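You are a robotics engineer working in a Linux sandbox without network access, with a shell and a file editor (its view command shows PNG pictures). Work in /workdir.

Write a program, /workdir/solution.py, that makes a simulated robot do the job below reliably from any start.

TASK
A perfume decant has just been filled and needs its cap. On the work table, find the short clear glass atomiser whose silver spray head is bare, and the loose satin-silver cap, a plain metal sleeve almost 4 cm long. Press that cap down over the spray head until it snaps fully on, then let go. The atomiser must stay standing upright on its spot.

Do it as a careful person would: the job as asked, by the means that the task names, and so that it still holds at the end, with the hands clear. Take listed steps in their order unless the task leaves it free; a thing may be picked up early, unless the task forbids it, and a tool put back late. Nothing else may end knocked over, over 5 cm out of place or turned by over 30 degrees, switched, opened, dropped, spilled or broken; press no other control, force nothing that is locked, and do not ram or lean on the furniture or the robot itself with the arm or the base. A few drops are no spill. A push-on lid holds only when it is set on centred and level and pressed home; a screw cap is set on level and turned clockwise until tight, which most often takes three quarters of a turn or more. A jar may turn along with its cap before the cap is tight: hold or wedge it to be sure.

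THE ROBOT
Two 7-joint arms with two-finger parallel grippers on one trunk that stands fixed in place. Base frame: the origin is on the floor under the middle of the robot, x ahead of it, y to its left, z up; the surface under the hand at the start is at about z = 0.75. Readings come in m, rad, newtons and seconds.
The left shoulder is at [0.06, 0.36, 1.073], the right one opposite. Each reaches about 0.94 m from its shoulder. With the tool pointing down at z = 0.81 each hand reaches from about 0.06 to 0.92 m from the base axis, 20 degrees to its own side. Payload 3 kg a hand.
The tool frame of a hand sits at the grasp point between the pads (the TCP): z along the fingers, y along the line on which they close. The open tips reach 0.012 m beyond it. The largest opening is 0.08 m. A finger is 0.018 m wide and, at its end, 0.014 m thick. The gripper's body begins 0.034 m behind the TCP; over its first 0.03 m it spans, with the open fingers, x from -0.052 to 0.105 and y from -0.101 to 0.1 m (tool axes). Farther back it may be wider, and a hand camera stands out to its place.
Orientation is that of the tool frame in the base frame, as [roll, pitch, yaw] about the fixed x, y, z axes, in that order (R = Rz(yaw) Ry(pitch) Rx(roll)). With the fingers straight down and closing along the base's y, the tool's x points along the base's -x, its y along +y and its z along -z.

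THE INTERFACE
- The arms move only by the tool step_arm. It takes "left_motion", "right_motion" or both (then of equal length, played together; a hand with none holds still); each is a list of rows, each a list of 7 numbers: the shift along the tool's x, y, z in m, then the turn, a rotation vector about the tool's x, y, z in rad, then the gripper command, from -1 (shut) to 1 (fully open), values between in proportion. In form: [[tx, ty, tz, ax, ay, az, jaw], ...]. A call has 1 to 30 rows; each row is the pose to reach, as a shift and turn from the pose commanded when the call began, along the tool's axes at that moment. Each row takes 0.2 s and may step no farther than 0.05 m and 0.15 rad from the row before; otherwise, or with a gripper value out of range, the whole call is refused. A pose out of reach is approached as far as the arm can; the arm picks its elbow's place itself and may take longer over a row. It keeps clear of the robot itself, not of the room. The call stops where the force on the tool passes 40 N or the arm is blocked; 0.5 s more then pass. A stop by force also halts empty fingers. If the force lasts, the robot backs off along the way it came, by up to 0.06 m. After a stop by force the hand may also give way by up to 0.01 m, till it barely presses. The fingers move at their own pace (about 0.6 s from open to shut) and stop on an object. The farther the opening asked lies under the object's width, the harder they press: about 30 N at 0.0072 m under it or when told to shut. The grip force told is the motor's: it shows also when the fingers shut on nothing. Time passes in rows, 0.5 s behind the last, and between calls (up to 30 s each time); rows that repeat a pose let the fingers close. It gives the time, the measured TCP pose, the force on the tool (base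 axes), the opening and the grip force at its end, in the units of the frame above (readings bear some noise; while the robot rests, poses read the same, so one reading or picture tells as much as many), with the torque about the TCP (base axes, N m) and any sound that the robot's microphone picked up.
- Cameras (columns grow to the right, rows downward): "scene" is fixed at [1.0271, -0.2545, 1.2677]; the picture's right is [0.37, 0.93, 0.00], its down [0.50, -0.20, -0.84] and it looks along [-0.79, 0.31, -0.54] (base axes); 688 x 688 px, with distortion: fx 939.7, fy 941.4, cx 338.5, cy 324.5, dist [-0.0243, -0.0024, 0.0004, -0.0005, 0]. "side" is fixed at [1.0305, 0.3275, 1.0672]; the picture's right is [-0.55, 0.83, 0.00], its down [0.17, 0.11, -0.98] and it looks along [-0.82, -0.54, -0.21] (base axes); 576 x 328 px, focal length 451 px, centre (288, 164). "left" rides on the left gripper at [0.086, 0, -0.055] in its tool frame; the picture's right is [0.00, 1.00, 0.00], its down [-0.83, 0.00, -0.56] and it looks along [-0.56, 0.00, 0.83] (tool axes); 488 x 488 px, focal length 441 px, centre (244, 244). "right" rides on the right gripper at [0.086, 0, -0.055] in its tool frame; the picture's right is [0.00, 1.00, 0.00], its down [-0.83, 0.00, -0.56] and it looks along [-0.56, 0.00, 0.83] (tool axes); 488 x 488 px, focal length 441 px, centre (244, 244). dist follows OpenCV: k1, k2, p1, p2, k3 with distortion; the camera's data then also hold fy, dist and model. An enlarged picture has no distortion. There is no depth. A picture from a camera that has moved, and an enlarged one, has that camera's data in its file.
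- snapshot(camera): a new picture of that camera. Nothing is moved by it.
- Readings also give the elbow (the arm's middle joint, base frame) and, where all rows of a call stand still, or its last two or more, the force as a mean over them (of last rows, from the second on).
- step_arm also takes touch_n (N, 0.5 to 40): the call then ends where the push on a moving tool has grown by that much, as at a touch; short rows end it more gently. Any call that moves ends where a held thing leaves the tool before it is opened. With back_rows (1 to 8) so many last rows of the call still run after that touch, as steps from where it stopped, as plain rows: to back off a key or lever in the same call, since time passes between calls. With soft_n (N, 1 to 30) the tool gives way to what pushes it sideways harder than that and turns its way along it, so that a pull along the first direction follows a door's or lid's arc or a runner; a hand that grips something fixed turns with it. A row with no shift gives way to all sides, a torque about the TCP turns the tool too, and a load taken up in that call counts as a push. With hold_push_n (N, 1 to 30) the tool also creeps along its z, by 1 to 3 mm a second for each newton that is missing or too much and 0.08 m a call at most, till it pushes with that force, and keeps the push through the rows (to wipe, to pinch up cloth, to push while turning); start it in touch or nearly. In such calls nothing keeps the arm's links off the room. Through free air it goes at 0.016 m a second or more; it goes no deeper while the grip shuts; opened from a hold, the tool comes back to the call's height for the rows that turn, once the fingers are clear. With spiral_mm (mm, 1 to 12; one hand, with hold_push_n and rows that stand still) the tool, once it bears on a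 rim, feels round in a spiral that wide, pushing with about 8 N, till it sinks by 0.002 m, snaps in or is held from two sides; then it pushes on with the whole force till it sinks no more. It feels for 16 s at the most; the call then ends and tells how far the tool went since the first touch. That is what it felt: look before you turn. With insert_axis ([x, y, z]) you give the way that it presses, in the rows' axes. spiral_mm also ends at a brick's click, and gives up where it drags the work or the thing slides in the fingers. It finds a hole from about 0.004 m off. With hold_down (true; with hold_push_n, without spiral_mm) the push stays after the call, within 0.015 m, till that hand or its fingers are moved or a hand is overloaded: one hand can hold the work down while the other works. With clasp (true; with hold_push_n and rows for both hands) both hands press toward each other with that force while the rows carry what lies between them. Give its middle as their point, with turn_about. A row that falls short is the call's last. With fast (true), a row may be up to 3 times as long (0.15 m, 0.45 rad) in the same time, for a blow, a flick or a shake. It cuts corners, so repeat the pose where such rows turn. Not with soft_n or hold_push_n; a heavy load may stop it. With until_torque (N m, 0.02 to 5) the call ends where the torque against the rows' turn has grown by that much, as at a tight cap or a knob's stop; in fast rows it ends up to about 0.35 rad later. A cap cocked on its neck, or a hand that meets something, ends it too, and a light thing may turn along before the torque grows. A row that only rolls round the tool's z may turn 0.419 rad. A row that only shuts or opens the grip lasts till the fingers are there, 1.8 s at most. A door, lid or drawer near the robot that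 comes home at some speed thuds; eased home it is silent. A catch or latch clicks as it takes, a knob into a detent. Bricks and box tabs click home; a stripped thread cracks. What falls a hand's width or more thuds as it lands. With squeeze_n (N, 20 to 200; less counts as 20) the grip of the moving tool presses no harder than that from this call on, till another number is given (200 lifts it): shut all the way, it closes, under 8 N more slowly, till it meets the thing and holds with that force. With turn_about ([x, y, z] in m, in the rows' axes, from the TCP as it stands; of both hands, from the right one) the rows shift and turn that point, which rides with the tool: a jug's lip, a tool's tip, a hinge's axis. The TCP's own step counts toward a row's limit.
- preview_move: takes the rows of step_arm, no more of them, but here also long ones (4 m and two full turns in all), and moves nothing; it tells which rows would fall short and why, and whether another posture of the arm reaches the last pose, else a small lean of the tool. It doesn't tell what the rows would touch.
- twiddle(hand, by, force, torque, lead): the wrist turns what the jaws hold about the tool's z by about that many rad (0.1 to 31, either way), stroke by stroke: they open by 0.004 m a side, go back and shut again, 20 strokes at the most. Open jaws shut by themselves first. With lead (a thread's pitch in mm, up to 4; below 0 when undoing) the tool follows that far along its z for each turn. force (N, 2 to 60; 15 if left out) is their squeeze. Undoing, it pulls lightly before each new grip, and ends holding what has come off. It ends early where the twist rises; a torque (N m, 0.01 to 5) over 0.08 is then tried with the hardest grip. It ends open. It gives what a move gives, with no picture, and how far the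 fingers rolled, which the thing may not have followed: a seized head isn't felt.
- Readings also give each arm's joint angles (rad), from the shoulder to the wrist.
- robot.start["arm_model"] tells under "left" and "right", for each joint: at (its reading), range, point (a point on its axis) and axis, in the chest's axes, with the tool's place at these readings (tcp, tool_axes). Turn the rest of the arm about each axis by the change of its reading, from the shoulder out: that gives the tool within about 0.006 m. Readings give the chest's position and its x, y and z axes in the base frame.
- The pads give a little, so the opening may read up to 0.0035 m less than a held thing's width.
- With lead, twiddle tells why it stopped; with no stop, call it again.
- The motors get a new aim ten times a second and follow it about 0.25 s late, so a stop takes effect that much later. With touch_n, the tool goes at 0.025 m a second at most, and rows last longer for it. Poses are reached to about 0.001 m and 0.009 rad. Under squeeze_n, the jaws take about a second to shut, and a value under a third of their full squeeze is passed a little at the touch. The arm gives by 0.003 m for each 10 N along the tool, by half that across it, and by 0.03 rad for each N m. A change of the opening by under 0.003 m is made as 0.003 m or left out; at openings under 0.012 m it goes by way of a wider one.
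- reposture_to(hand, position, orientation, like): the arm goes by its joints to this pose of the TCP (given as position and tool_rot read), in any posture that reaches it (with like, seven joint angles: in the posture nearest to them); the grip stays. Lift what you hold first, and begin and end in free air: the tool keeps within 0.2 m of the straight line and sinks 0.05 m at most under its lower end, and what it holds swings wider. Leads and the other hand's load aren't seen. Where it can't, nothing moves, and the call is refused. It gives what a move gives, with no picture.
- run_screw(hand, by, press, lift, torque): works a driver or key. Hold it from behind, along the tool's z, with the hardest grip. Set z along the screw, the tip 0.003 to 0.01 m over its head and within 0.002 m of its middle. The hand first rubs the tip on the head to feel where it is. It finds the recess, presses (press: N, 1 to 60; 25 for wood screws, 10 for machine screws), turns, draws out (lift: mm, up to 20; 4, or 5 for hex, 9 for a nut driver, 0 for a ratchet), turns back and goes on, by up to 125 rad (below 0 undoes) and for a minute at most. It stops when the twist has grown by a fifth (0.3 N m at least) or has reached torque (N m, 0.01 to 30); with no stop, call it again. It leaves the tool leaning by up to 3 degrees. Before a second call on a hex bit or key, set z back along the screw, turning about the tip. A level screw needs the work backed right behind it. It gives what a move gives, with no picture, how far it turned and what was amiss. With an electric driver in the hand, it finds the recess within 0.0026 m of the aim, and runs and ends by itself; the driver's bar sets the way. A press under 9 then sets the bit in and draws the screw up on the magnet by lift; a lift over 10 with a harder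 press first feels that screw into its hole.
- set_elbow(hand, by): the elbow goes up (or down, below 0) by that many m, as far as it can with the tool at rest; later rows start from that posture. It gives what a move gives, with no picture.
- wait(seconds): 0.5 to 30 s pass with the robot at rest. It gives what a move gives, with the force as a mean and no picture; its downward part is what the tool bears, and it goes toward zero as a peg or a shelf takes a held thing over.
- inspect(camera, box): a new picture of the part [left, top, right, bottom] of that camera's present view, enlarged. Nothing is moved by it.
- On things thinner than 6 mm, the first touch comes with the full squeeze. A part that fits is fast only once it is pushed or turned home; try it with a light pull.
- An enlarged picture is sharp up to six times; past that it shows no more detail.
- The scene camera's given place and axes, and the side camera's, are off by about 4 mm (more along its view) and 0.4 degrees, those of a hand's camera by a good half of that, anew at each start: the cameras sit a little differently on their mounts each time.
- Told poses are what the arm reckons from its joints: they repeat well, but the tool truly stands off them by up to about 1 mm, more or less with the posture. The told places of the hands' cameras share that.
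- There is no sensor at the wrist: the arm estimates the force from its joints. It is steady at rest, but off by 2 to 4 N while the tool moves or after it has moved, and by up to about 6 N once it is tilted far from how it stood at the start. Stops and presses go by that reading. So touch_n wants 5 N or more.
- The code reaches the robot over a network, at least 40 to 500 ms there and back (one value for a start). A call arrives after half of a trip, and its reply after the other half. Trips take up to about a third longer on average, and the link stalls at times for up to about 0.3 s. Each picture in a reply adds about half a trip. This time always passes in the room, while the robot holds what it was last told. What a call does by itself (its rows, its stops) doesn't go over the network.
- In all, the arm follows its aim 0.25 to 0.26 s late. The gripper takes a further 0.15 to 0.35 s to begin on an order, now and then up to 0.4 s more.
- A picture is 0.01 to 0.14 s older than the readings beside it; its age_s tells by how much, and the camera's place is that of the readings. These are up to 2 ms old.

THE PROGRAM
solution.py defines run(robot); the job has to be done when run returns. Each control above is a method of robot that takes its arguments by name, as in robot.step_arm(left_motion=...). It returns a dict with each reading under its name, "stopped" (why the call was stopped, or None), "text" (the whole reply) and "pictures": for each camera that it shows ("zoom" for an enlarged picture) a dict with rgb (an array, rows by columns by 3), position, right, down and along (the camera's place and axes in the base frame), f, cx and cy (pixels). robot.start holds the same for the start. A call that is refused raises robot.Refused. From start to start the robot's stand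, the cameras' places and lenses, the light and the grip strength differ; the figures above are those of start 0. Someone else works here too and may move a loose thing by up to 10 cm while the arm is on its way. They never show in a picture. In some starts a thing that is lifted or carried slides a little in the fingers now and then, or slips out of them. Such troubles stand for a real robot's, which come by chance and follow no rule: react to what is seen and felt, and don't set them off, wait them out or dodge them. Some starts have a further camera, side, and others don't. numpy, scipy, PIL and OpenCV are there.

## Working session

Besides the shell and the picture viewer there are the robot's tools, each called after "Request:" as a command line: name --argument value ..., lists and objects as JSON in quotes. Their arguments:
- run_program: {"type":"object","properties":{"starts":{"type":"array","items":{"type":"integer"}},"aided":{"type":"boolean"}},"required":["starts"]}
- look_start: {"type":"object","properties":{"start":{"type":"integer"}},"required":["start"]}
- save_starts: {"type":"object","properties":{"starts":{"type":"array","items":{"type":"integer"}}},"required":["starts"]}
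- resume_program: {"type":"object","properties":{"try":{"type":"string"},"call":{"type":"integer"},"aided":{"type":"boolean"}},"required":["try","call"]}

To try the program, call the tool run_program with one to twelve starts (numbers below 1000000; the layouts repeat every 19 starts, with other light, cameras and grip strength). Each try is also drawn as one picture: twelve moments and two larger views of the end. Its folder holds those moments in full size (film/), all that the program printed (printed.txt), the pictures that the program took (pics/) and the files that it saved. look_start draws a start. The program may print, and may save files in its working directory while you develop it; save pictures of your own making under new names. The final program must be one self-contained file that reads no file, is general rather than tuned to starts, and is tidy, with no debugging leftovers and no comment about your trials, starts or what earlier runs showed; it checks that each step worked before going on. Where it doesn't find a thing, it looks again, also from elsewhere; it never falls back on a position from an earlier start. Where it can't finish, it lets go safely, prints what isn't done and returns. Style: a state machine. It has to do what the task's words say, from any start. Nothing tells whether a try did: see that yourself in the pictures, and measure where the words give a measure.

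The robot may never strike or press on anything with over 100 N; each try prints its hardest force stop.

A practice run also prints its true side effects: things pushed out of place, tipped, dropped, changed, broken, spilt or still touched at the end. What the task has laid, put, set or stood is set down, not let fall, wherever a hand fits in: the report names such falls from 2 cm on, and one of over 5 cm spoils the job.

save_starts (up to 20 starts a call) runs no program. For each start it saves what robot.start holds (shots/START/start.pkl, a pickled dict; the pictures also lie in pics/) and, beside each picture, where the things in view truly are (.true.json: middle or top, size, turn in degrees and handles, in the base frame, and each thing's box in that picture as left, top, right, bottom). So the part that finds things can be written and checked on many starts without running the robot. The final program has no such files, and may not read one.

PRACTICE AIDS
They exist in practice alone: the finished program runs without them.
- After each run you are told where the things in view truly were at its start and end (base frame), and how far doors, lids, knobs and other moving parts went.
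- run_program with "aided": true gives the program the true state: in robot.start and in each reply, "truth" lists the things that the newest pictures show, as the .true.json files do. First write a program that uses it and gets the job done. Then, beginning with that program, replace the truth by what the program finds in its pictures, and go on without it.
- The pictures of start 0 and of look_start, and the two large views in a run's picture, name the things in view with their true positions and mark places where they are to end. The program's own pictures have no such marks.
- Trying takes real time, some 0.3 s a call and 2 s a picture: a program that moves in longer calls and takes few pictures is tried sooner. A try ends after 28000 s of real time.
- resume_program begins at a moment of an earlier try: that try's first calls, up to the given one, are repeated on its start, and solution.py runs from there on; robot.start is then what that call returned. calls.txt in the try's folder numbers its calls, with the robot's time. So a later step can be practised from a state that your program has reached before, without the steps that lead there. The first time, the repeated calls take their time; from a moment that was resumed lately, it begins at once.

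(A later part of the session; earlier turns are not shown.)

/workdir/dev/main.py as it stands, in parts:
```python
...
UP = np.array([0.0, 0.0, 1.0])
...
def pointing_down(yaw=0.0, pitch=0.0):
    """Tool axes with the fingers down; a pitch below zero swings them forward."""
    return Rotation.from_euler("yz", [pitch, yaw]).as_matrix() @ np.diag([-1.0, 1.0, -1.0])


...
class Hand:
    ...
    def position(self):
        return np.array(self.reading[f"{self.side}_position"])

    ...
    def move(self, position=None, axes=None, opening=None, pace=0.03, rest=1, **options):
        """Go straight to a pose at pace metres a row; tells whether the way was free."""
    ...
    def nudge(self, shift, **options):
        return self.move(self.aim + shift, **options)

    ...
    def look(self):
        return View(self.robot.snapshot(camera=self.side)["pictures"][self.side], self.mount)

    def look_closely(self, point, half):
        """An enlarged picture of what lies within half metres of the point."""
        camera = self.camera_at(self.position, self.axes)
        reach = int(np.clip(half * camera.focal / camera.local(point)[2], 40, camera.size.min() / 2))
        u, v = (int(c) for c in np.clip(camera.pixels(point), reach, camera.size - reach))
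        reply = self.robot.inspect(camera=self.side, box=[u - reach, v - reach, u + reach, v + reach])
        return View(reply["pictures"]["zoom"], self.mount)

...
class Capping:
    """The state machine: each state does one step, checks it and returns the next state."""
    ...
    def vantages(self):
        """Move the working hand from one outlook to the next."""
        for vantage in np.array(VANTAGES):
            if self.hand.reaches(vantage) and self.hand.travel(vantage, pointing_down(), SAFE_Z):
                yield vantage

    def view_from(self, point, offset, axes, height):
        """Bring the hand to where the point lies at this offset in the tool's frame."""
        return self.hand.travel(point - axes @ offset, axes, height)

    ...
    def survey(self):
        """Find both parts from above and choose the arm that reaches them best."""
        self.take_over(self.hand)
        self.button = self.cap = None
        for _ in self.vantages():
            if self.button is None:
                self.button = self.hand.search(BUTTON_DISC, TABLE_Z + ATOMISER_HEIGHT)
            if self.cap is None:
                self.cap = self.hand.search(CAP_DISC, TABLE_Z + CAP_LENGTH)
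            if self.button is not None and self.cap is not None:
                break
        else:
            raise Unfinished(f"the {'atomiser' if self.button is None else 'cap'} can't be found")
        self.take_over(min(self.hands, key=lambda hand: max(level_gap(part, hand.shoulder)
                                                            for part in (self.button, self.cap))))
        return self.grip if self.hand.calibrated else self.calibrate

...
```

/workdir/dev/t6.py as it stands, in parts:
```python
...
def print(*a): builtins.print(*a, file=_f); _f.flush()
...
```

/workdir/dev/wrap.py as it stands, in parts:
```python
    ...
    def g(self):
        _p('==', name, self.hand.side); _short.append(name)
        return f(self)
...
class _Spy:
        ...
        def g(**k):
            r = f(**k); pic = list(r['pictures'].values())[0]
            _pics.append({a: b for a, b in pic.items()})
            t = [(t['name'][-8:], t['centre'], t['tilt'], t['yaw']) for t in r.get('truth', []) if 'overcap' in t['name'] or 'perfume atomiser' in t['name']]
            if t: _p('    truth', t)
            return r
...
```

Request:
run_program --starts '[20,21,22,23,24,25,26,27,28,29,30,31]' --aided true

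```text
start 20: the program ran to its end; ended at 87 s after 72 calls; force stops 0; side effects: none; picture: runs/021_start20/film.png
truly, at the start (base frame, m): spray pump middle [0.62, -0.04, 0.787], turned 90.0 degrees; short silver-capped atomiser button middle [0.62, -0.04, 0.817], slid to -0.0 (shut 0.0, open 0.003); toner cap middle [0.851, -0.214, 0.918], turned 178.0 degrees; long satin overcap middle [0.62, 0.1, 0.768], turned 90.0 degrees; short silver-capped perfume atomiser middle [0.62, -0.04, 0.777], turned 90.0 degrees; lettered box lid middle [0.722, -0.454, 0.778], turned 91.0 degrees; test tube middle [0.852, 0.192, 0.832], turned 90.0 degrees; toner bottle middle [0.851, -0.214, 0.835], turned 178.0 degrees; test tube middle [0.85, 0.167, 0.832], turned 90.0 degrees; test tube middle [0.853, 0.217, 0.832], turned 90.0 degrees; test tube middle [0.848, 0.142, 0.832], turned 90.0 degrees; flat gift box middle [0.722, -0.454, 0.77], turned 91.0 degrees; test tube middle [0.846, 0.117, 0.832], turned 90.0 degrees; square sample cap middle [0.882, 0.215, 0.838], turned 98.0 degrees; wide sample cap middle [0.877, 0.14, 0.82], turned 90.0 degrees; flacon cap middle [0.829, -0.129, 0.764], turned 93.0 degrees
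truly, at the end (base frame, m): spray pump middle [0.62, -0.041, 0.787], turned 90.0 degrees; long satin overcap middle [0.62, -0.041, 0.816], turned 90.0 degrees; short silver-capped atomiser button middle [0.62, -0.041, 0.817], slid to -0.0 (shut 0.0, open 0.003); short silver-capped perfume atomiser middle [0.62, -0.041, 0.777], turned 90.0 degrees; toner cap middle [0.851, -0.214, 0.918], turned 178.0 degrees; flacon cap middle [0.833, -0.021, 0.764], turned 84.0 degrees; flacon cap middle [0.829, -0.129, 0.764], turned 93.0 degrees; test tube middle [0.846, 0.117, 0.832], turned 90.0 degrees; test tube middle [0.848, 0.142, 0.832], turned 90.0 degrees; toner bottle middle [0.851, -0.214, 0.835], turned 178.0 degrees; dropper cap middle [0.896, 0.049, 0.806], turned 125.0 degrees; test tube middle [0.85, 0.167, 0.832], turned 90.0 degrees; black perfume flacon middle [0.886, -0.027, 0.764], turned 84.0 degrees; wide sample cap middle [0.877, 0.14, 0.82], turned 90.0 degrees; green perfume flacon middle [0.881, -0.126, 0.764], turned 93.0 degrees; dropper bottle middle [0.896, 0.049, 0.785], turned 125.0 degrees
truly, parts that move: short silver-capped atomiser button slides from 0 (shut) to 3 (open) mm: -0 at the start, -0 to -0 on the way, -0 at the end
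The cap is snapped on and the atomiser stands upright.
survey calibrate grip carry align lower | press heard: snap check finish

start 21: the program ran to its end; ended at 87 s after 86 calls; force stops 0; side effects: none; picture: runs/021_start21/film.png
truly, at the start (base frame, m): spray pump middle [0.52, -0.09, 0.787], turned 90.0 degrees; toner cap middle [0.751, -0.264, 0.918], turned 178.0 degrees; short silver-capped atomiser button middle [0.52, -0.09, 0.817], slid to -0.0 (shut 0.0, open 0.003); toner bottle middle [0.751, -0.264, 0.835], turned 178.0 degrees; short silver-capped perfume atomiser middle [0.52, -0.09, 0.777], turned 90.0 degrees; sample cap middle [0.783, -0.239, 0.815], turned 90.0 degrees; sample cap middle [0.792, -0.261, 0.814], turned 90.0 degrees; flacon cap middle [0.729, -0.179, 0.764], turned 93.0 degrees; test tube middle [0.753, 0.167, 0.832], turned 90.0 degrees; test tube middle [0.752, 0.142, 0.832], turned 90.0 degrees; wide sample cap middle [0.808, -0.26, 0.813], turned 90.0 degrees; white-capped sample tube middle [0.783, -0.239, 0.781], turned 90.0 degrees; test tube middle [0.75, 0.117, 0.832], turned 90.0 degrees; square sample cap middle [0.782, 0.165, 0.838], turned 98.0 degrees; square sample cap middle [0.781, 0.14, 0.842], turned 86.0 degrees; yellow-capped sample tube middle [0.792, -0.261, 0.781], turned 90.0 degrees
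truly, at the end (base frame, m): spray pump middle [0.52, -0.09, 0.787], turned 90.0 degrees; long satin overcap middle [0.52, -0.09, 0.816], turned 90.0 degrees; short silver-capped atomiser button middle [0.52, -0.09, 0.817], slid to -0.0 (shut 0.0, open 0.003); short silver-capped perfume atomiser middle [0.52, -0.09, 0.777], turned 90.0 degrees; toner cap middle [0.751, -0.264, 0.918], turned 178.0 degrees; flacon cap middle [0.733, -0.071, 0.764], turned 84.0 degrees; flacon cap middle [0.729, -0.179, 0.764], turned 93.0 degrees; test tube middle [0.746, 0.067, 0.832], turned 90.0 degrees; test tube middle [0.748, 0.092, 0.832], turned 90.0 degrees; toner bottle middle [0.751, -0.264, 0.835], turned 178.0 degrees; dropper cap middle [0.797, 0.0, 0.806], turned 125.0 degrees; test tube middle [0.75, 0.117, 0.832], turned 90.0 degrees; black perfume flacon middle [0.786, -0.077, 0.764], turned 84.0 degrees; large storage basket middle [0.626, 0.482, 0.83], turned 89.0 degrees; wide sample cap middle [0.777, 0.09, 0.82], turned 90.0 degrees; green perfume flacon middle [0.781, -0.176, 0.764], turned 93.0 degrees
truly, parts that move: short silver-capped atomiser button slides from 0 (shut) to 3 (open) mm: -0 at the start, -0 to -0 on the way, -0 at the end
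The cap is snapped on and the atomiser stands upright.
survey calibrate grip carry align lower | | press heard: snap PEEL check finish

start 22: the program ran to its end; ended at 99 s after 66 calls; force stops 0; side effects: none; picture: runs/021_start22/film.png
truly, at the start (base frame, m): spray pump middle [0.57, -0.09, 0.787], turned 90.0 degrees; long satin overcap middle [0.57, 0.05, 0.768], turned 90.0 degrees; short silver-capped atomiser button middle [0.57, -0.09, 0.817], slid to -0.0 (shut 0.0, open 0.003); toner cap middle [0.801, -0.264, 0.918], turned 178.0 degrees; test tube middle [0.803, 0.167, 0.832], turned 90.0 degrees; test tube middle [0.802, 0.142, 0.832], turned 90.0 degrees; test tube middle [0.8, 0.117, 0.832], turned 90.0 degrees; lettered box lid middle [0.672, -0.504, 0.778], turned 91.0 degrees; test tube middle [0.798, 0.092, 0.832], turned 90.0 degrees; short silver-capped perfume atomiser middle [0.57, -0.09, 0.777], turned 90.0 degrees; test tube middle [0.796, 0.067, 0.832], turned 90.0 degrees; square sample cap middle [0.831, 0.14, 0.842], turned 86.0 degrees; square sample cap middle [0.832, 0.165, 0.838], turned 98.0 degrees; toner bottle middle [0.801, -0.264, 0.835], turned 178.0 degrees; flat gift box middle [0.672, -0.504, 0.77], turned 91.0 degrees; wide sample cap middle [0.827, 0.09, 0.82], turned 90.0 degrees
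truly, at the end (base frame, m): spray pump middle [0.57, -0.09, 0.787], turned 90.0 degrees; long satin overcap middle [0.57, -0.09, 0.816], turned 90.0 degrees; short silver-capped atomiser button middle [0.57, -0.09, 0.817], slid to -0.0 (shut 0.0, open 0.003); short silver-capped perfume atomiser middle [0.57, -0.09, 0.777], turned 90.0 degrees; toner cap middle [0.801, -0.264, 0.918], turned 178.0 degrees; flacon cap middle [0.783, -0.071, 0.764], turned 84.0 degrees; flacon cap middle [0.779, -0.179, 0.764], turned 93.0 degrees; test tube middle [0.796, 0.067, 0.832], turned 90.0 degrees; test tube middle [0.798, 0.092, 0.832], turned 90.0 degrees; toner bottle middle [0.801, -0.264, 0.835], turned 178.0 degrees; dropper cap middle [0.847, 0.0, 0.806], turned 125.0 degrees; sample cap middle [0.833, -0.239, 0.815], turned 90.0 degrees; test tube middle [0.8, 0.117, 0.832], turned 90.0 degrees; black perfume flacon middle [0.836, -0.077, 0.764], turned 84.0 degrees; wide sample cap middle [0.827, 0.09, 0.82], turned 90.0 degrees; green perfume flacon middle [0.831, -0.176, 0.764], turned 93.0 degrees
truly, parts that move: short silver-capped atomiser button slides from 0 (shut) to 3 (open) mm: -0 at the start, -0 to -0 on the way, -0 at the end
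The cap is snapped on and the atomiser stands upright.
survey calibrate grip carry align lower | press heard: snap check finish

start 23: the program ran to its end; ended at 89 s after 68 calls; force stops 0; side effects: none; picture: runs/021_start23/film.png
truly, at the start (base frame, m): spray pump middle [0.62, -0.09, 0.787], turned 90.0 degrees; short silver-capped atomiser button middle [0.62, -0.09, 0.817], slid to -0.0 (shut 0.0, open 0.003); short silver-capped perfume atomiser middle [0.62, -0.09, 0.777], turned 90.0 degrees; toner cap middle [0.851, -0.264, 0.918], turned 178.0 degrees; long satin overcap middle [0.62, 0.05, 0.768], turned 90.0 degrees; toner bottle middle [0.851, -0.264, 0.835], turned 178.0 degrees; test tube middle [0.852, 0.142, 0.832], turned 90.0 degrees; test tube middle [0.85, 0.117, 0.832], turned 90.0 degrees; test tube middle [0.853, 0.167, 0.832], turned 90.0 degrees; test tube middle [0.848, 0.092, 0.832], turned 90.0 degrees; test tube middle [0.846, 0.067, 0.832], turned 90.0 degrees; square sample cap middle [0.882, 0.165, 0.838], turned 98.0 degrees; flacon cap middle [0.829, -0.179, 0.764], turned 93.0 degrees; lettered box lid middle [0.722, -0.504, 0.778], turned 91.0 degrees; sample cap middle [0.883, -0.239, 0.815], turned 90.0 degrees; wide sample cap middle [0.877, 0.09, 0.82], turned 90.0 degrees
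truly, at the end (base frame, m): spray pump middle [0.62, -0.089, 0.787], turned 90.0 degrees; long satin overcap middle [0.62, -0.089, 0.816], turned 90.0 degrees; short silver-capped atomiser button middle [0.62, -0.089, 0.817], slid to -0.0 (shut 0.0, open 0.003); short silver-capped perfume atomiser middle [0.62, -0.089, 0.777], turned 90.0 degrees; toner cap middle [0.851, -0.264, 0.918], turned 178.0 degrees; flacon cap middle [0.833, -0.071, 0.764], turned 84.0 degrees; flacon cap middle [0.829, -0.179, 0.764], turned 93.0 degrees; test tube middle [0.846, 0.067, 0.832], turned 90.0 degrees; test tube middle [0.848, 0.092, 0.832], turned 90.0 degrees; toner bottle middle [0.851, -0.264, 0.835], turned 178.0 degrees; dropper cap middle [0.897, 0.0, 0.806], turned 125.0 degrees; sample cap middle [0.883, -0.239, 0.815], turned 90.0 degrees; test tube middle [0.85, 0.117, 0.832], turned 90.0 degrees; black perfume flacon middle [0.886, -0.077, 0.764], turned 84.0 degrees; wide sample cap middle [0.877, 0.09, 0.82], turned 90.0 degrees; green perfume flacon middle [0.881, -0.176, 0.764], turned 93.0 degrees
truly, parts that move: short silver-capped atomiser button slides from 0 (shut) to 3 (open) mm: -0 at the start, -0 to -0 on the way, -0 at the end
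The cap is snapped on and the atomiser stands upright.
survey calibrate grip carry align lower | press heard: snap check finish

start 24: the program ran to its end; ended at 82 s after 71 calls; force stops 0; side effects: none; picture: runs/021_start24/film.png
truly, at the start (base frame, m): spray pump middle [0.62, -0.04, 0.787], turned 90.0 degrees; long satin overcap middle [0.62, 0.1, 0.768], turned 90.0 degrees; test tube middle [0.853, 0.217, 0.832], turned 90.0 degrees; test tube middle [0.852, 0.192, 0.832], turned 90.0 degrees; test tube middle [0.85, 0.167, 0.832], turned 90.0 degrees; test tube middle [0.848, 0.142, 0.832], turned 90.0 degrees; square sample cap middle [0.881, 0.19, 0.842], turned 86.0 degrees; square sample cap middle [0.882, 0.215, 0.838], turned 98.0 degrees; test tube middle [0.846, 0.117, 0.832], turned 90.0 degrees; wide sample cap middle [0.877, 0.14, 0.82], turned 90.0 degrees; red-capped sample vial middle [0.882, 0.215, 0.796], turned 98.0 degrees; yellow-capped sample vial middle [0.881, 0.19, 0.798], turned 86.0 degrees; test tube rack middle [0.863, 0.154, 0.786], turned 86.0 degrees; short silver-capped atomiser button middle [0.62, -0.04, 0.817], slid to -0.0 (shut 0.0, open 0.003); gold-capped sample vial middle [0.877, 0.14, 0.787], turned 90.0 degrees; slim glass vial middle [0.88, 0.396, 0.819], turned 88.0 degrees
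truly, at the end (base frame, m): spray pump middle [0.62, -0.039, 0.787], turned 90.0 degrees; long satin overcap middle [0.62, -0.039, 0.816], turned 90.0 degrees; short silver-capped atomiser button middle [0.62, -0.039, 0.817], slid to -0.0 (shut 0.0, open 0.003); short silver-capped perfume atomiser middle [0.62, -0.039, 0.777], turned 90.0 degrees; toner cap middle [0.851, -0.214, 0.918], turned 178.0 degrees; flacon cap middle [0.833, -0.021, 0.764], turned 84.0 degrees; flacon cap middle [0.829, -0.129, 0.764], turned 93.0 degrees; test tube middle [0.846, 0.117, 0.832], turned 90.0 degrees; test tube middle [0.848, 0.142, 0.832], turned 90.0 degrees; toner bottle middle [0.851, -0.214, 0.835], turned 178.0 degrees; dropper cap middle [0.896, 0.05, 0.806], turned 125.0 degrees; sample cap middle [0.883, -0.189, 0.815], turned 90.0 degrees; test tube middle [0.85, 0.167, 0.832], turned 90.0 degrees; black perfume flacon middle [0.886, -0.027, 0.764], turned 84.0 degrees; wide sample cap middle [0.877, 0.14, 0.82], turned 90.0 degrees; green perfume flacon middle [0.881, -0.126, 0.764], turned 93.0 degrees
truly, parts that move: short silver-capped atomiser button slides from 0 (shut) to 3 (open) mm: -0 at the start, -0 to -0 on the way, -0 at the end
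The cap is snapped on and the atomiser stands upright.
survey calibrate grip carry align lower | press heard: snap check finish

start 25: the program ran to its end; ended at 105 s after 66 calls; force stops 0; side effects: none; picture: runs/021_start25/film.png
truly, at the start (base frame, m): spray pump middle [0.52, -0.09, 0.787], turned 90.0 degrees; toner cap middle [0.751, -0.264, 0.918], turned 178.0 degrees; test tube middle [0.75, 0.117, 0.832], turned 90.0 degrees; test tube middle [0.752, 0.142, 0.832], turned 90.0 degrees; test tube middle [0.748, 0.092, 0.832], turned 90.0 degrees; test tube middle [0.753, 0.167, 0.832], turned 90.0 degrees; test tube middle [0.746, 0.067, 0.832], turned 90.0 degrees; square sample cap middle [0.781, 0.14, 0.842], turned 86.0 degrees; square sample cap middle [0.782, 0.165, 0.838], turned 98.0 degrees; long satin overcap middle [0.52, 0.05, 0.768], turned 90.0 degrees; wide sample cap middle [0.777, 0.09, 0.82], turned 90.0 degrees; toner bottle middle [0.751, -0.264, 0.835], turned 178.0 degrees; yellow-capped sample vial middle [0.781, 0.14, 0.798], turned 86.0 degrees; test tube rack middle [0.763, 0.104, 0.786], turned 86.0 degrees; red-capped sample vial middle [0.782, 0.165, 0.796], turned 98.0 degrees; gold-capped sample vial middle [0.777, 0.09, 0.787], turned 90.0 degrees
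truly, at the end (base frame, m): spray pump middle [0.52, -0.089, 0.787], turned 90.0 degrees; long satin overcap middle [0.52, -0.089, 0.816], turned 90.0 degrees; short silver-capped atomiser button middle [0.52, -0.089, 0.817], slid to -0.0 (shut 0.0, open 0.003); short silver-capped perfume atomiser middle [0.52, -0.089, 0.777], turned 90.0 degrees; toner cap middle [0.751, -0.264, 0.918], turned 178.0 degrees; flacon cap middle [0.733, -0.071, 0.764], turned 84.0 degrees; flacon cap middle [0.729, -0.179, 0.764], turned 93.0 degrees; test tube middle [0.746, 0.067, 0.832], turned 90.0 degrees; test tube middle [0.748, 0.092, 0.832], turned 90.0 degrees; toner bottle middle [0.751, -0.264, 0.835], turned 178.0 degrees; dropper cap middle [0.797, 0.0, 0.806], turned 125.0 degrees; sample cap middle [0.783, -0.239, 0.815], turned 90.0 degrees; test tube middle [0.75, 0.117, 0.832], turned 90.0 degrees; black perfume flacon middle [0.786, -0.077, 0.764], turned 84.0 degrees; large storage basket middle [0.626, 0.482, 0.83], turned 89.0 degrees; wide sample cap middle [0.777, 0.09, 0.82], turned 90.0 degrees
truly, parts that move: short silver-capped atomiser button slides from 0 (shut) to 3 (open) mm: -0 at the start, -0 to -0 on the way, -0 at the end
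The cap is snapped on and the atomiser stands upright.
survey calibrate grip carry align lower | press heard: snap check finish

start 26: the program ran to its end; ended at 94 s after 67 calls; force stops 0; side effects: none; picture: runs/021_start26/film.png
truly, at the start (base frame, m): spray pump middle [0.57, -0.09, 0.787], turned 90.0 degrees; toner cap middle [0.801, -0.264, 0.918], turned 178.0 degrees; toner bottle middle [0.801, -0.264, 0.835], turned 178.0 degrees; test tube middle [0.803, 0.167, 0.832], turned 90.0 degrees; test tube middle [0.802, 0.142, 0.832], turned 90.0 degrees; short silver-capped atomiser button middle [0.57, -0.09, 0.817], slid to -0.0 (shut 0.0, open 0.003); test tube middle [0.8, 0.117, 0.832], turned 90.0 degrees; sample cap middle [0.833, -0.239, 0.815], turned 90.0 degrees; test tube middle [0.798, 0.092, 0.832], turned 90.0 degrees; square sample cap middle [0.831, 0.14, 0.842], turned 86.0 degrees; test tube middle [0.796, 0.067, 0.832], turned 90.0 degrees; square sample cap middle [0.832, 0.165, 0.838], turned 98.0 degrees; wide sample cap middle [0.858, -0.26, 0.813], turned 90.0 degrees; long satin overcap middle [0.57, 0.05, 0.768], turned 90.0 degrees; flacon cap middle [0.779, -0.179, 0.764], turned 93.0 degrees; wide sample cap middle [0.827, 0.09, 0.82], turned 90.0 degrees
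truly, at the end (base frame, m): spray pump middle [0.57, -0.09, 0.787], turned 90.0 degrees; long satin overcap middle [0.57, -0.09, 0.816], turned 90.0 degrees; short silver-capped atomiser button middle [0.57, -0.09, 0.817], slid to -0.0 (shut 0.0, open 0.003); short silver-capped perfume atomiser middle [0.57, -0.09, 0.777], turned 90.0 degrees; toner cap middle [0.801, -0.264, 0.918], turned 178.0 degrees; flacon cap middle [0.783, -0.071, 0.764], turned 84.0 degrees; flacon cap middle [0.779, -0.179, 0.764], turned 93.0 degrees; test tube middle [0.796, 0.067, 0.832], turned 90.0 degrees; test tube middle [0.798, 0.092, 0.832], turned 90.0 degrees; toner bottle middle [0.801, -0.264, 0.835], turned 178.0 degrees; dropper cap middle [0.847, 0.0, 0.806], turned 125.0 degrees; sample cap middle [0.833, -0.239, 0.815], turned 90.0 degrees; test tube middle [0.8, 0.117, 0.832], turned 90.0 degrees; black perfume flacon middle [0.836, -0.077, 0.764], turned 84.0 degrees; wide sample cap middle [0.827, 0.09, 0.82], turned 90.0 degrees; green perfume flacon middle [0.831, -0.176, 0.764], turned 93.0 degrees
truly, parts that move: short silver-capped atomiser button slides from 0 (shut) to 3 (open) mm: -0 at the start, -0 to -0 on the way, -0 at the end
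The cap is snapped on and the atomiser stands upright.
survey calibrate grip carry align lower | press heard: snap check finish

start 27: the program ran to its end; ended at 74 s after 69 calls; force stops 0; side effects: none; picture: runs/021_start27/film.png
truly, at the start (base frame, m): spray pump middle [0.62, -0.09, 0.787], turned 90.0 degrees; toner cap middle [0.851, -0.264, 0.918], turned 178.0 degrees; short silver-capped atomiser button middle [0.62, -0.09, 0.817], slid to -0.0 (shut 0.0, open 0.003); long satin overcap middle [0.62, 0.05, 0.768], turned 90.0 degrees; lettered box lid middle [0.722, -0.504, 0.778], turned 91.0 degrees; short silver-capped perfume atomiser middle [0.62, -0.09, 0.777], turned 90.0 degrees; toner bottle middle [0.851, -0.264, 0.835], turned 178.0 degrees; flat gift box middle [0.722, -0.504, 0.77], turned 91.0 degrees; flacon cap middle [0.829, -0.179, 0.764], turned 93.0 degrees; test tube middle [0.852, 0.142, 0.832], turned 90.0 degrees; test tube middle [0.85, 0.117, 0.832], turned 90.0 degrees; test tube middle [0.853, 0.167, 0.832], turned 90.0 degrees; test tube middle [0.848, 0.092, 0.832], turned 90.0 degrees; test tube middle [0.846, 0.067, 0.832], turned 90.0 degrees; green perfume flacon middle [0.881, -0.176, 0.764], turned 93.0 degrees; square sample cap middle [0.881, 0.14, 0.842], turned 86.0 degrees
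truly, at the end (base frame, m): spray pump middle [0.62, -0.09, 0.787], turned 90.0 degrees; long satin overcap middle [0.62, -0.09, 0.816], turned 90.0 degrees; short silver-capped atomiser button middle [0.62, -0.09, 0.817], slid to -0.0 (shut 0.0, open 0.003); short silver-capped perfume atomiser middle [0.62, -0.09, 0.777], turned 90.0 degrees; toner cap middle [0.851, -0.264, 0.918], turned 178.0 degrees; flacon cap middle [0.833, -0.071, 0.764], turned 84.0 degrees; flacon cap middle [0.829, -0.179, 0.764], turned 93.0 degrees; test tube middle [0.846, 0.067, 0.832], turned 90.0 degrees; test tube middle [0.848, 0.092, 0.832], turned 90.0 degrees; toner bottle middle [0.851, -0.264, 0.835], turned 178.0 degrees; dropper cap middle [0.897, 0.0, 0.806], turned 125.0 degrees; test tube middle [0.85, 0.117, 0.832], turned 90.0 degrees; sample cap middle [0.883, -0.239, 0.815], turned 90.0 degrees; black perfume flacon middle [0.886, -0.077, 0.764], turned 84.0 degrees; wide sample cap middle [0.877, 0.09, 0.82], turned 90.0 degrees; green perfume flacon middle [0.881, -0.176, 0.764], turned 93.0 degrees
truly, parts that move: short silver-capped atomiser button slides from 0 (shut) to 3 (open) mm: -0 at the start, -0 to -0 on the way, -0 at the end
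The cap is snapped on and the atomiser stands upright.
survey calibrate grip carry align lower | press heard: snap check finish

start 28: the program ran to its end; ended at 84 s after 63 calls; force stops 0; side effects: none; picture: runs/021_start28/film.png
truly, at the start (base frame, m): spray pump middle [0.62, -0.04, 0.787], turned 90.0 degrees; short silver-capped atomiser button middle [0.62, -0.04, 0.817], slid to -0.0 (shut 0.0, open 0.003); long satin overcap middle [0.62, 0.1, 0.768], turned 90.0 degrees; test tube middle [0.853, 0.217, 0.832], turned 90.0 degrees; test tube middle [0.852, 0.192, 0.832], turned 90.0 degrees; large storage basket middle [0.726, 0.532, 0.83], turned 89.0 degrees; test tube middle [0.85, 0.167, 0.832], turned 90.0 degrees; short silver-capped perfume atomiser middle [0.62, -0.04, 0.777], turned 90.0 degrees; white wiping cloth middle [0.725, 0.47, 0.754], its own corners [[0.788, 0.414, 0.754], [0.77, 0.542, 0.754], [0.661, 0.527, 0.754], [0.679, 0.398, 0.755]], 100% lying open; square sample cap middle [0.882, 0.215, 0.838], turned 98.0 degrees; test tube middle [0.848, 0.142, 0.832], turned 90.0 degrees; square sample cap middle [0.881, 0.19, 0.842], turned 86.0 degrees; test tube middle [0.846, 0.117, 0.832], turned 90.0 degrees; slim glass vial middle [0.88, 0.396, 0.819], turned 88.0 degrees; toner cap middle [0.851, -0.214, 0.918], turned 178.0 degrees; slim glass vial middle [0.881, 0.415, 0.819], turned 88.0 degrees
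truly, at the end (base frame, m): spray pump middle [0.62, -0.04, 0.787], turned 90.0 degrees; long satin overcap middle [0.62, -0.04, 0.816], turned 90.0 degrees; short silver-capped perfume atomiser middle [0.62, -0.04, 0.777], turned 90.0 degrees; toner cap middle [0.851, -0.214, 0.918], turned 178.0 degrees; flacon cap middle [0.833, -0.021, 0.764], turned 84.0 degrees; flacon cap middle [0.829, -0.129, 0.764], turned 93.0 degrees; test tube middle [0.846, 0.117, 0.832], turned 90.0 degrees; test tube middle [0.848, 0.142, 0.832], turned 90.0 degrees; toner bottle middle [0.851, -0.214, 0.835], turned 178.0 degrees; dropper cap middle [0.896, 0.05, 0.806], turned 125.0 degrees; test tube middle [0.85, 0.167, 0.832], turned 90.0 degrees; sample cap middle [0.883, -0.189, 0.815], turned 90.0 degrees; black perfume flacon middle [0.886, -0.027, 0.764], turned 84.0 degrees; wide sample cap middle [0.877, 0.14, 0.82], turned 90.0 degrees; green perfume flacon middle [0.881, -0.126, 0.764], turned 93.0 degrees; dropper bottle middle [0.896, 0.05, 0.785], turned 125.0 degrees
truly, parts that move: short silver-capped atomiser button slides from 0 (shut) to 3 (open) mm: -0 at the start, -0 to -0 on the way, -0 at the end
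The cap is snapped on and the atomiser stands upright.
survey calibrate grip carry align lower | press heard: snap check finish

start 29: the program ran to its end; ended at 73 s after 67 calls; force stops 0; side effects: none; picture: runs/021_start29/film.png
truly, at the start (base frame, m): spray pump middle [0.52, -0.09, 0.787], turned 90.0 degrees; toner cap middle [0.751, -0.264, 0.918], turned 178.0 degrees; short silver-capped atomiser button middle [0.52, -0.09, 0.817], slid to -0.0 (shut 0.0, open 0.003); toner bottle middle [0.751, -0.264, 0.835], turned 178.0 degrees; test tube middle [0.753, 0.167, 0.832], turned 90.0 degrees; test tube middle [0.752, 0.142, 0.832], turned 90.0 degrees; long satin overcap middle [0.52, 0.05, 0.768], turned 90.0 degrees; test tube middle [0.75, 0.117, 0.832], turned 90.0 degrees; lettered box lid middle [0.622, -0.504, 0.778], turned 91.0 degrees; test tube middle [0.748, 0.092, 0.832], turned 90.0 degrees; square sample cap middle [0.781, 0.14, 0.842], turned 86.0 degrees; square sample cap middle [0.782, 0.165, 0.838], turned 98.0 degrees; test tube middle [0.746, 0.067, 0.832], turned 90.0 degrees; short silver-capped perfume atomiser middle [0.52, -0.09, 0.777], turned 90.0 degrees; flat gift box middle [0.622, -0.504, 0.77], turned 91.0 degrees; sample cap middle [0.783, -0.239, 0.815], turned 90.0 degrees
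truly, at the end (base frame, m): spray pump middle [0.52, -0.09, 0.787], turned 90.0 degrees; long satin overcap middle [0.52, -0.09, 0.816], turned 107.0 degrees; short silver-capped atomiser button middle [0.52, -0.09, 0.817], slid to -0.0 (shut 0.0, open 0.003); short silver-capped perfume atomiser middle [0.52, -0.09, 0.777], turned 90.0 degrees; toner cap middle [0.751, -0.264, 0.918], turned 178.0 degrees; flacon cap middle [0.733, -0.071, 0.764], turned 84.0 degrees; flacon cap middle [0.729, -0.179, 0.764], turned 93.0 degrees; test tube middle [0.746, 0.067, 0.832], turned 90.0 degrees; test tube middle [0.748, 0.092, 0.832], turned 90.0 degrees; toner bottle middle [0.751, -0.264, 0.835], turned 178.0 degrees; dropper cap middle [0.796, -0.001, 0.806], turned 125.0 degrees; sample cap middle [0.783, -0.239, 0.815], turned 90.0 degrees; test tube middle [0.75, 0.117, 0.832], turned 90.0 degrees; black perfume flacon middle [0.786, -0.077, 0.764], turned 84.0 degrees; large storage basket middle [0.626, 0.482, 0.83], turned 89.0 degrees; wide sample cap middle [0.777, 0.09, 0.82], turned 90.0 degrees
truly, parts that move: short silver-capped atomiser button slides from 0 (shut) to 3 (open) mm: -0 at the start, -0 to -0 on the way, -0 at the end
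The cap is snapped on and the atomiser stands upright.
survey calibrate grip carry align lower | press heard: snap check finish

start 30: the program ran to its end; ended at 79 s after 67 calls; force stops 0; side effects: none; picture: runs/021_start30/film.png
truly, at the start (base frame, m): spray pump middle [0.57, -0.09, 0.787], turned 90.0 degrees; toner cap middle [0.801, -0.264, 0.918], turned 178.0 degrees; lettered box lid middle [0.672, -0.504, 0.778], turned 91.0 degrees; short silver-capped atomiser button middle [0.57, -0.09, 0.817], slid to -0.0 (shut 0.0, open 0.003); long satin overcap middle [0.57, 0.05, 0.768], turned 90.0 degrees; toner bottle middle [0.801, -0.264, 0.835], turned 178.0 degrees; flat gift box middle [0.672, -0.504, 0.77], turned 91.0 degrees; short silver-capped perfume atomiser middle [0.57, -0.09, 0.777], turned 90.0 degrees; test tube middle [0.802, 0.142, 0.832], turned 90.0 degrees; test tube middle [0.8, 0.117, 0.832], turned 90.0 degrees; test tube middle [0.803, 0.167, 0.832], turned 90.0 degrees; test tube middle [0.798, 0.092, 0.832], turned 90.0 degrees; test tube middle [0.796, 0.067, 0.832], turned 90.0 degrees; square sample cap middle [0.831, 0.14, 0.842], turned 86.0 degrees; square sample cap middle [0.832, 0.165, 0.838], turned 98.0 degrees; flacon cap middle [0.779, -0.179, 0.764], turned 93.0 degrees
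truly, at the end (base frame, m): spray pump middle [0.57, -0.089, 0.787], turned 90.0 degrees; long satin overcap middle [0.57, -0.089, 0.816], turned 90.0 degrees; short silver-capped atomiser button middle [0.57, -0.089, 0.817], slid to -0.0 (shut 0.0, open 0.003); short silver-capped perfume atomiser middle [0.57, -0.089, 0.777], turned 90.0 degrees; toner cap middle [0.801, -0.264, 0.918], turned 178.0 degrees; flacon cap middle [0.783, -0.071, 0.764], turned 84.0 degrees; flacon cap middle [0.779, -0.179, 0.764], turned 93.0 degrees; test tube middle [0.796, 0.067, 0.832], turned 90.0 degrees; test tube middle [0.798, 0.092, 0.832], turned 90.0 degrees; toner bottle middle [0.801, -0.264, 0.835], turned 178.0 degrees; dropper cap middle [0.846, -0.001, 0.806], turned 125.0 degrees; test tube middle [0.8, 0.117, 0.832], turned 90.0 degrees; sample cap middle [0.833, -0.239, 0.815], turned 90.0 degrees; black perfume flacon middle [0.836, -0.077, 0.764], turned 84.0 degrees; wide sample cap middle [0.827, 0.09, 0.82], turned 90.0 degrees; green perfume flacon middle [0.831, -0.176, 0.764], turned 93.0 degrees
truly, parts that move: short silver-capped atomiser button slides from 0 (shut) to 3 (open) mm: -0 at the start, -0 to -0 on the way, -0 at the end
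The cap is snapped on and the atomiser stands upright.
survey calibrate grip carry align lower | press heard: snap check finish

start 31: the program ran to its end; ended at 65 s after 58 calls; force stops 0; side effects: none; picture: runs/021_start31/film.png
truly, at the start (base frame, m): spray pump middle [0.52, -0.09, 0.787], turned 90.0 degrees; toner cap middle [0.751, -0.264, 0.918], turned 178.0 degrees; test tube middle [0.753, 0.167, 0.832], turned 90.0 degrees; short silver-capped atomiser button middle [0.52, -0.09, 0.817], slid to -0.0 (shut 0.0, open 0.003); test tube middle [0.752, 0.142, 0.832], turned 90.0 degrees; square sample cap middle [0.782, 0.165, 0.838], turned 98.0 degrees; square sample cap middle [0.781, 0.14, 0.842], turned 86.0 degrees; test tube middle [0.75, 0.117, 0.832], turned 90.0 degrees; toner bottle middle [0.751, -0.264, 0.835], turned 178.0 degrees; test tube middle [0.748, 0.092, 0.832], turned 90.0 degrees; short silver-capped perfume atomiser middle [0.52, -0.09, 0.777], turned 90.0 degrees; slim glass vial middle [0.78, 0.346, 0.819], turned 88.0 degrees; test tube middle [0.746, 0.067, 0.832], turned 90.0 degrees; slim glass vial middle [0.781, 0.365, 0.819], turned 88.0 degrees; red-capped sample vial middle [0.782, 0.165, 0.796], turned 98.0 degrees; wide sample cap middle [0.777, 0.09, 0.82], turned 90.0 degrees
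truly, at the end (base frame, m): spray pump middle [0.519, -0.09, 0.787], turned 90.0 degrees; long satin overcap middle [0.519, -0.09, 0.816], turned 90.0 degrees; short silver-capped atomiser button middle [0.519, -0.09, 0.817], slid to -0.0 (shut 0.0, open 0.003); short silver-capped perfume atomiser middle [0.519, -0.09, 0.777], turned 90.0 degrees; toner cap middle [0.751, -0.264, 0.918], turned 178.0 degrees; flacon cap middle [0.733, -0.071, 0.764], turned 84.0 degrees; flacon cap middle [0.729, -0.179, 0.764], turned 93.0 degrees; test tube middle [0.746, 0.067, 0.832], turned 90.0 degrees; test tube middle [0.748, 0.092, 0.832], turned 90.0 degrees; toner bottle middle [0.751, -0.264, 0.835], turned 178.0 degrees; dropper cap middle [0.797, 0.0, 0.806], turned 125.0 degrees; test tube middle [0.75, 0.117, 0.832], turned 90.0 degrees; sample cap middle [0.783, -0.239, 0.815], turned 90.0 degrees; black perfume flacon middle [0.786, -0.077, 0.764], turned 84.0 degrees; large storage basket middle [0.626, 0.482, 0.83], turned 89.0 degrees; wide sample cap middle [0.777, 0.09, 0.82], turned 90.0 degrees
truly, parts that move: short silver-capped atomiser button slides from 0 (shut) to 3 (open) mm: -0 at the start, -0 to -0 on the way, -0 at the end
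The cap is snapped on and the atomiser stands upright.
survey calibrate grip carry align lower | press heard: snap check finish
```

```bash
cd /workdir; sed -n '/== carry/,$p' runs/021_start21/log.txt | grep -v "disc.*0.00769" | sed "s/'atomiser'/b/; s/' overcap'/c/" | cut -c1-130 | awk '!(/truth/ && NR%2)' | head -75; python3 - <<'E'
import re,glob,ast
for f in sorted(glob.glob('runs/021_*/log.txt')):
    L=open(f).read(); pre=L.split('== carry')[0]
    pos={tuple(t[1]) for l in pre.split('\n') if 'truth' in l for t in ast.literal_eval(l.strip()[6:]) if 'overcap' in t[0]}
    d=[float(re.findall(r'\[(.*?)\]',l)[0].split()[2]) for l in L.split('\n') if l.startswith('    held')]
    print(f[9:16],pos,'depth',d[0],min(d),max(d),d[-1], 'g',max(map(float,re.findall(r' g([\d.]+)',L))), [l.split('F[')[1].split(']')[0].split()[-1] for l in L.split('\n') if 'heard' in l])
E
```

```text
== carry right
  34.2 r p[520.5  50.  881.3] e[ 0.   -0.73  0.13] F[1.3, 1.5, -2.0] w0.0162 g32.1 
    held [ 1.94  0.6  -4.12] rim-button [ -0.28 140.1   27.98]
  36.7 r p[520.6 -90.1 881.4] e[-0.18 -0.2   0.07] F[1.3, 2.4, -0.4] w0.0162 g31.8 
== align right
    held [ 1.62  0.59 -4.26] rim-button [ 0.16  0.04 28.21]
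    disc 15 0.0042 c [518.84 -89.43 821.52] n [0. 0.] share 0.89
  38.2 r p[520.9 -90.  873. ] e[ 0.28  0.07 -0.19] F[0.1, 2.2, -1.0] w0.0162 g32.5 
    truth [(c, [0.52, -0.09, 0.86], 0, 90.0), (b, [0.52, -0.09, 0.777], 0, 90.0)]
    held [ 1.78  0.46 -4.2 ] rim-button [ 0.32  0.14 19.68]
    truth [(c, [0.52, -0.09, 0.86], 0, 90.0), (b, [0.52, -0.09, 0.777], 0, 90.0)]
    disc 17 0.0042 c [518.91 -89.22 821.32] n [0. 0.] share 0.90
  39.5 r p[520.  -90.5 873.1] e[-0.37 -0.5  -0.09] F[-0.1, 2.4, -1.6] w0.0162 g32.6 
== lower right
  43.4 r p[519.9 -90.4 841.2] e[-0.47 -0.4  -0.19] F[-1.0, 2.5, 0.6] w0.0162 g31.8 
    held [ 1.39  0.17 -4.27] rim-button [ -0.38  -0.8  -11.85]
  44.5 r p[520.4 -89.2 841.3] e[-0.35 -0.   -0.09] F[0.6, 2.5, 0.4] w0.0162 g32.2 
    truth [(c, [0.52, -0.089, 0.828], 0, 90.0), (b, [0.52, -0.09, 0.777], 0, 90.0)]
    held [ 1.58  0.57 -4.08] rim-button [ -0.07   0.83 -11.94]
  45.6 r p[520.6 -90.2 841.1] e[-0.2  -0.42 -0.29] F[0.8, 2.7, 0.5] w0.0162 g31.8 
    held [ 1.39  0.46 -4.47] rim-button [  0.33  -0.28 -11.75]
  46.8 r p[520.5 -90.1 841.1] e[-0.07 -0.52 -0.29] F[0.8, 2.7, 0.7] w0.0162 g32.1 
    truth [(c, [0.52, -0.09, 0.828], 0, 90.0), (b, [0.52, -0.09, 0.777], 0, 90.0)]
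    held [ 1.29  0.36 -4.47] rim-button [  0.32  -0.28 -11.75]
  47.9 r p[520.3 -88.9 840.9] e[-0.05  0.49 -0.49] F[0.7, 2.7, 0.2] w0.0162 g31.6 
    held [ 1.68  0.19 -4.79] rim-button [ -0.27   0.75 -11.63]
  49.7 r p[520.2 -89.4 839.6] e[-0.15 -0.01  0.  ] F[1.3, 3.2, 0.3] w0.0162 g32.2 ['stopped in row 5 (right hand): the force on th
    truth [(c, [0.52, -0.089, 0.826], 0, 90.0), (b, [0.52, -0.09, 0.777], 0, 90.0)]
    held [ 1.71  0.55 -4.45] rim-button [ -0.41   0.6  -13.26]
  50.8 r p[520.3 -89.6 840.9] e[-0.05 -0.21 -0.16] F[1.2, 3.3, -0.2] w0.0162 g32.3 
    held [ 1.71  0.67 -4.44] rim-button [ -0.32   0.53 -11.98]
  51.9 r p[520.7 -90.3 841.1] e[-0.48 -0.38  0.04] F[1.6, 3.8, 0.1] w0.0162 g32.0 
    truth [(c, [0.52, -0.09, 0.828], 0, 90.0), (b, [0.52, -0.09, 0.777], 0, 90.0)]
    held [ 1.88  0.56 -4.08] rim-button [ -0.07  -0.27 -12.14]
  53.0 r p[521.6 -89.7 841. ] e[ 0.02  0.03 -0.06] F[1.4, 3.2, 0.6] w0.0162 g31.8 
    held [ 1.51  0.47 -4.36] rim-button [  1.19   0.24 -11.96]
  54.2 r p[520.4 -90.3 840.9] e[-0.69 -0.4  -0.16] F[1.2, 2.8, 0.4] w0.0162 g31.9 
    truth [(c, [0.52, -0.09, 0.828], 0, 90.0), (b, [0.52, -0.09, 0.777], 0, 90.0)]
    held [ 1.49  0.68 -4.55] rim-button [  0.02  -0.15 -11.86]
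  55.3 r p[520.4 -90.2 840.9] e[-1.03 -0.4  -0.16] F[1.1, 2.7, 0.4] w0.0162 g32.2 
    held [ 1.49  0.58 -4.56] rim-button [  0.01  -0.15 -11.86]
  59.2 r p[521.9 -89.6 830.3] e[0.47 0.2  0.  ] F[1.2, 2.1, -0.8] w0.0162 g32.3 ['stopped in row 16 (right hand): the force on the
    truth [(c, [0.521, -0.089, 0.817], 0, 90.0), (b, [0.521, -0.09, 0.778], 1, 90.0)]
    held [ 1.71  0.46 -4.14] rim-button [  1.27   0.33 -22.87]
== press right
  60.9 r p[521.2 -89.9 829.7] e[-0.23 -0.1   0.9 ] F[0.2, 1.4, 3.4] w0.0162 g31.5 
  62.7 r p[521.7 -89.6 829.7] e[-0.08  0.05  2.4 ] F[-0.1, 1.4, 6.1] w0.0162 g32.0 
  64.4 r p[522.4 -89.1 829.6] e[0.52 0.55 3.8 ] F[0.0, 0.9, 8.1] w0.0162 g31.7 
  66.2 r p[522.9 -89.3 829.4] e[1.27 0.6  5.1 ] F[-0.4, 1.5, 12.3] w0.0162 g32.1 
  68.0 r p[522.6 -89.3 829.3] e[1.47 0.75 6.5 ] F[0.4, 1.4, 14.1] w0.0162 g31.8 
  69.8 r p[522.5 -89.4 828.2] e[1.72 0.8  6.9 ] F[0.3, 0.9, 15.9] w0.0162 g32.1 ['heard: snap']
  71.5 r p[522.1 -89.5 827.9] e[1.62 0.8  8.1 ] F[1.0, 2.1, 17.6] w0.0162 g32.0 
  73.3 r p[521.6 -89.8 828. ] e[ 0.17 -0.    0.1 ] F[1.7, 2.2, 2.4] w0.0162 g32.0 
  74.9 r p[520.6 -90.3 827.9] e[-0.83 -0.5   0.  ] F[0.7, 1.6, 3.3] w0.0252 g0.1 
    truth [(c, [0.52, -0.093, 0.816], 3, 90.0), (b, [0.52, -0.091, 0.778], 3, 90.0)]
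    held [ 1.55 -3.85 -5.58] rim-button [  0.31  -2.62 -23.77]
  -- peel
  76.2 r p[521.2 -86.6 828.1] e[-0.23 -0.8   0.19] F[0.7, 1.8, 3.2] w0.0252 g0.2 
  77.8 r p[521.  -86.5 824.5] e[-0.43 -0.7  -0.41] F[1.0, 1.6, -0.2] w0.0252 g0.1 
  79.3 r p[521.  -86.3 827.1] e[-0.43 -0.5  -0.81] F[0.9, 2.4, -0.6] w0.0252 g0.0 
  80.9 r p[520.6 -90.  827. ] e[-0.83 -0.2  -0.9 ] F[1.4, 3.7, -1.2] w0.0252 g0.0 
    held [ 1.1   0.77 -6.08] rim-button [  0.62   0.15 -24.24]
  82.2 r p[520.6 -89.9 827.1] e[-0.83 -0.1  -0.8 ] F[1.6, 3.7, -1.2] w0.0332 g0.0 
  83.8 r p[520.9 -90.1 862.6] e[-0.53 -0.3  -0.3 ] F[0.2, 0.9, -0.9] w0.0332 g0.0 
== check right
  84.5 r p[520.6 -90.6 882.7] e[-0.83 -0.8  -0.42] F[0.2, 4.3, -1.7] w0.0332 g0.0 
  85.5 r p[518.3 -89.9 882.5] e[-0.61 -0.68 -0.62] F[0.3, 3.5, -0.6] w0.0332 g0.1 
    truth [(c, [0.52, -0.09, 0.816], 0, 90.0), (b, [0.52, -0.09, 0.777], 0, 90.0)]
== finish right
  87.0 r p[518.  -89.4 969.6] e[-0.91 -0.18 -0.4 ] F[1.3, 3.3, 1.7] w0.0332 g0.0 
start20 {(0.62, 0.101, 0.768), (0.62, 0.1, 0.768)} depth -3.37 -3.72 -3.07 -3.72 g 33.6 ['15.7']
start21 {(0.52, 0.05, 0.768), (0.52, 0.051, 0.768)} depth -4.28 -6.08 -4.08 -6.08 g 32.6 ['15.9']
start22 {(0.57, 0.05, 0.768)} depth -3.34 -3.92 -3.34 -3.54 g 42.7 ['15.8']
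start23 {(0.62, 0.05, 0.768)} depth -3.42 -3.71 -3.38 -3.57 g 40.4 ['15.7']
start24 {(0.62, 0.1, 0.768)} depth -3.26 -3.8 -3.11 -3.77 g 35.5 ['14.9']
start25 {(0.52, 0.05, 0.768)} depth -3.26 -4.26 -3.12 -4.26 g 31.4 ['14.1']
start26 {(0.57, 0.05, 0.768)} depth -3.26 -3.26 -2.87 -2.97 g 39.7 ['16.6']
start27 {(0.62, 0.051, 0.768), (0.62, 0.05, 0.768)} depth -3.92 -4.4 -3.58 -4.4 g 41.5 ['17.2']
start28 {(0.62, 0.1, 0.768)} depth -3.94 -4.89 -3.63 -4.89 g 34.5 ['15.5']
start29 {(0.52, 0.05, 0.768)} depth -3.64 -3.65 -3.08 -3.65 g 23.5 ['15.4']
start30 {(0.57, 0.05, 0.768)} depth -3.42 -3.63 -3.14 -3.24 g 43.4 ['15.7']
start31 {(0.52, 0.05, 0.768)} depth -4.07 -4.3 -3.74 -3.74 g 33.5 ['11.3']
```

```bash
cd /workdir; cat > dev/t8.py <<'E'

def _drop(self):
    hand = self.hand
    rng = np.random.default_rng(int(hand.position[0] * 1e5))
    h = rng.uniform(0.04, 0.1)
    hand.nudge(h * UP, pace=0.02)
    hand.move(hand.aim + [0, -0.01, 0], pointing_down(0, rng.uniform(0.1, 0.35)), rest=0)
    hand.move(opening=0.03, rest=4)
    print('h', h)
    for k, v in enumerate(self.vantages()):
        hand.look()
        if k == 0:
            r = hand.robot._r.snapshot(camera=hand.side)
            t = [t for t in r['truth'] if 'satin overcap' in t['name']][0]; c = np.array(t['centre']); print(t['centre'], t['tilt'], t['yaw'], t.keys())
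            hand.look_closely(c, 0.04)
        if k == 2: break
    for yaw in (0, 1.2, -1.2, 2.4):
        self.view_from(c, (0, 0, 0.13), pointing_down(yaw), 0.9)
        hand.look_closely(c, 0.035)
_drop.__name__ = 'carry'
Capping.carry = _drop
E
cat dev/main.py dev/wrap.py dev/t8.py > solution.py
```

```text
(no output)
```

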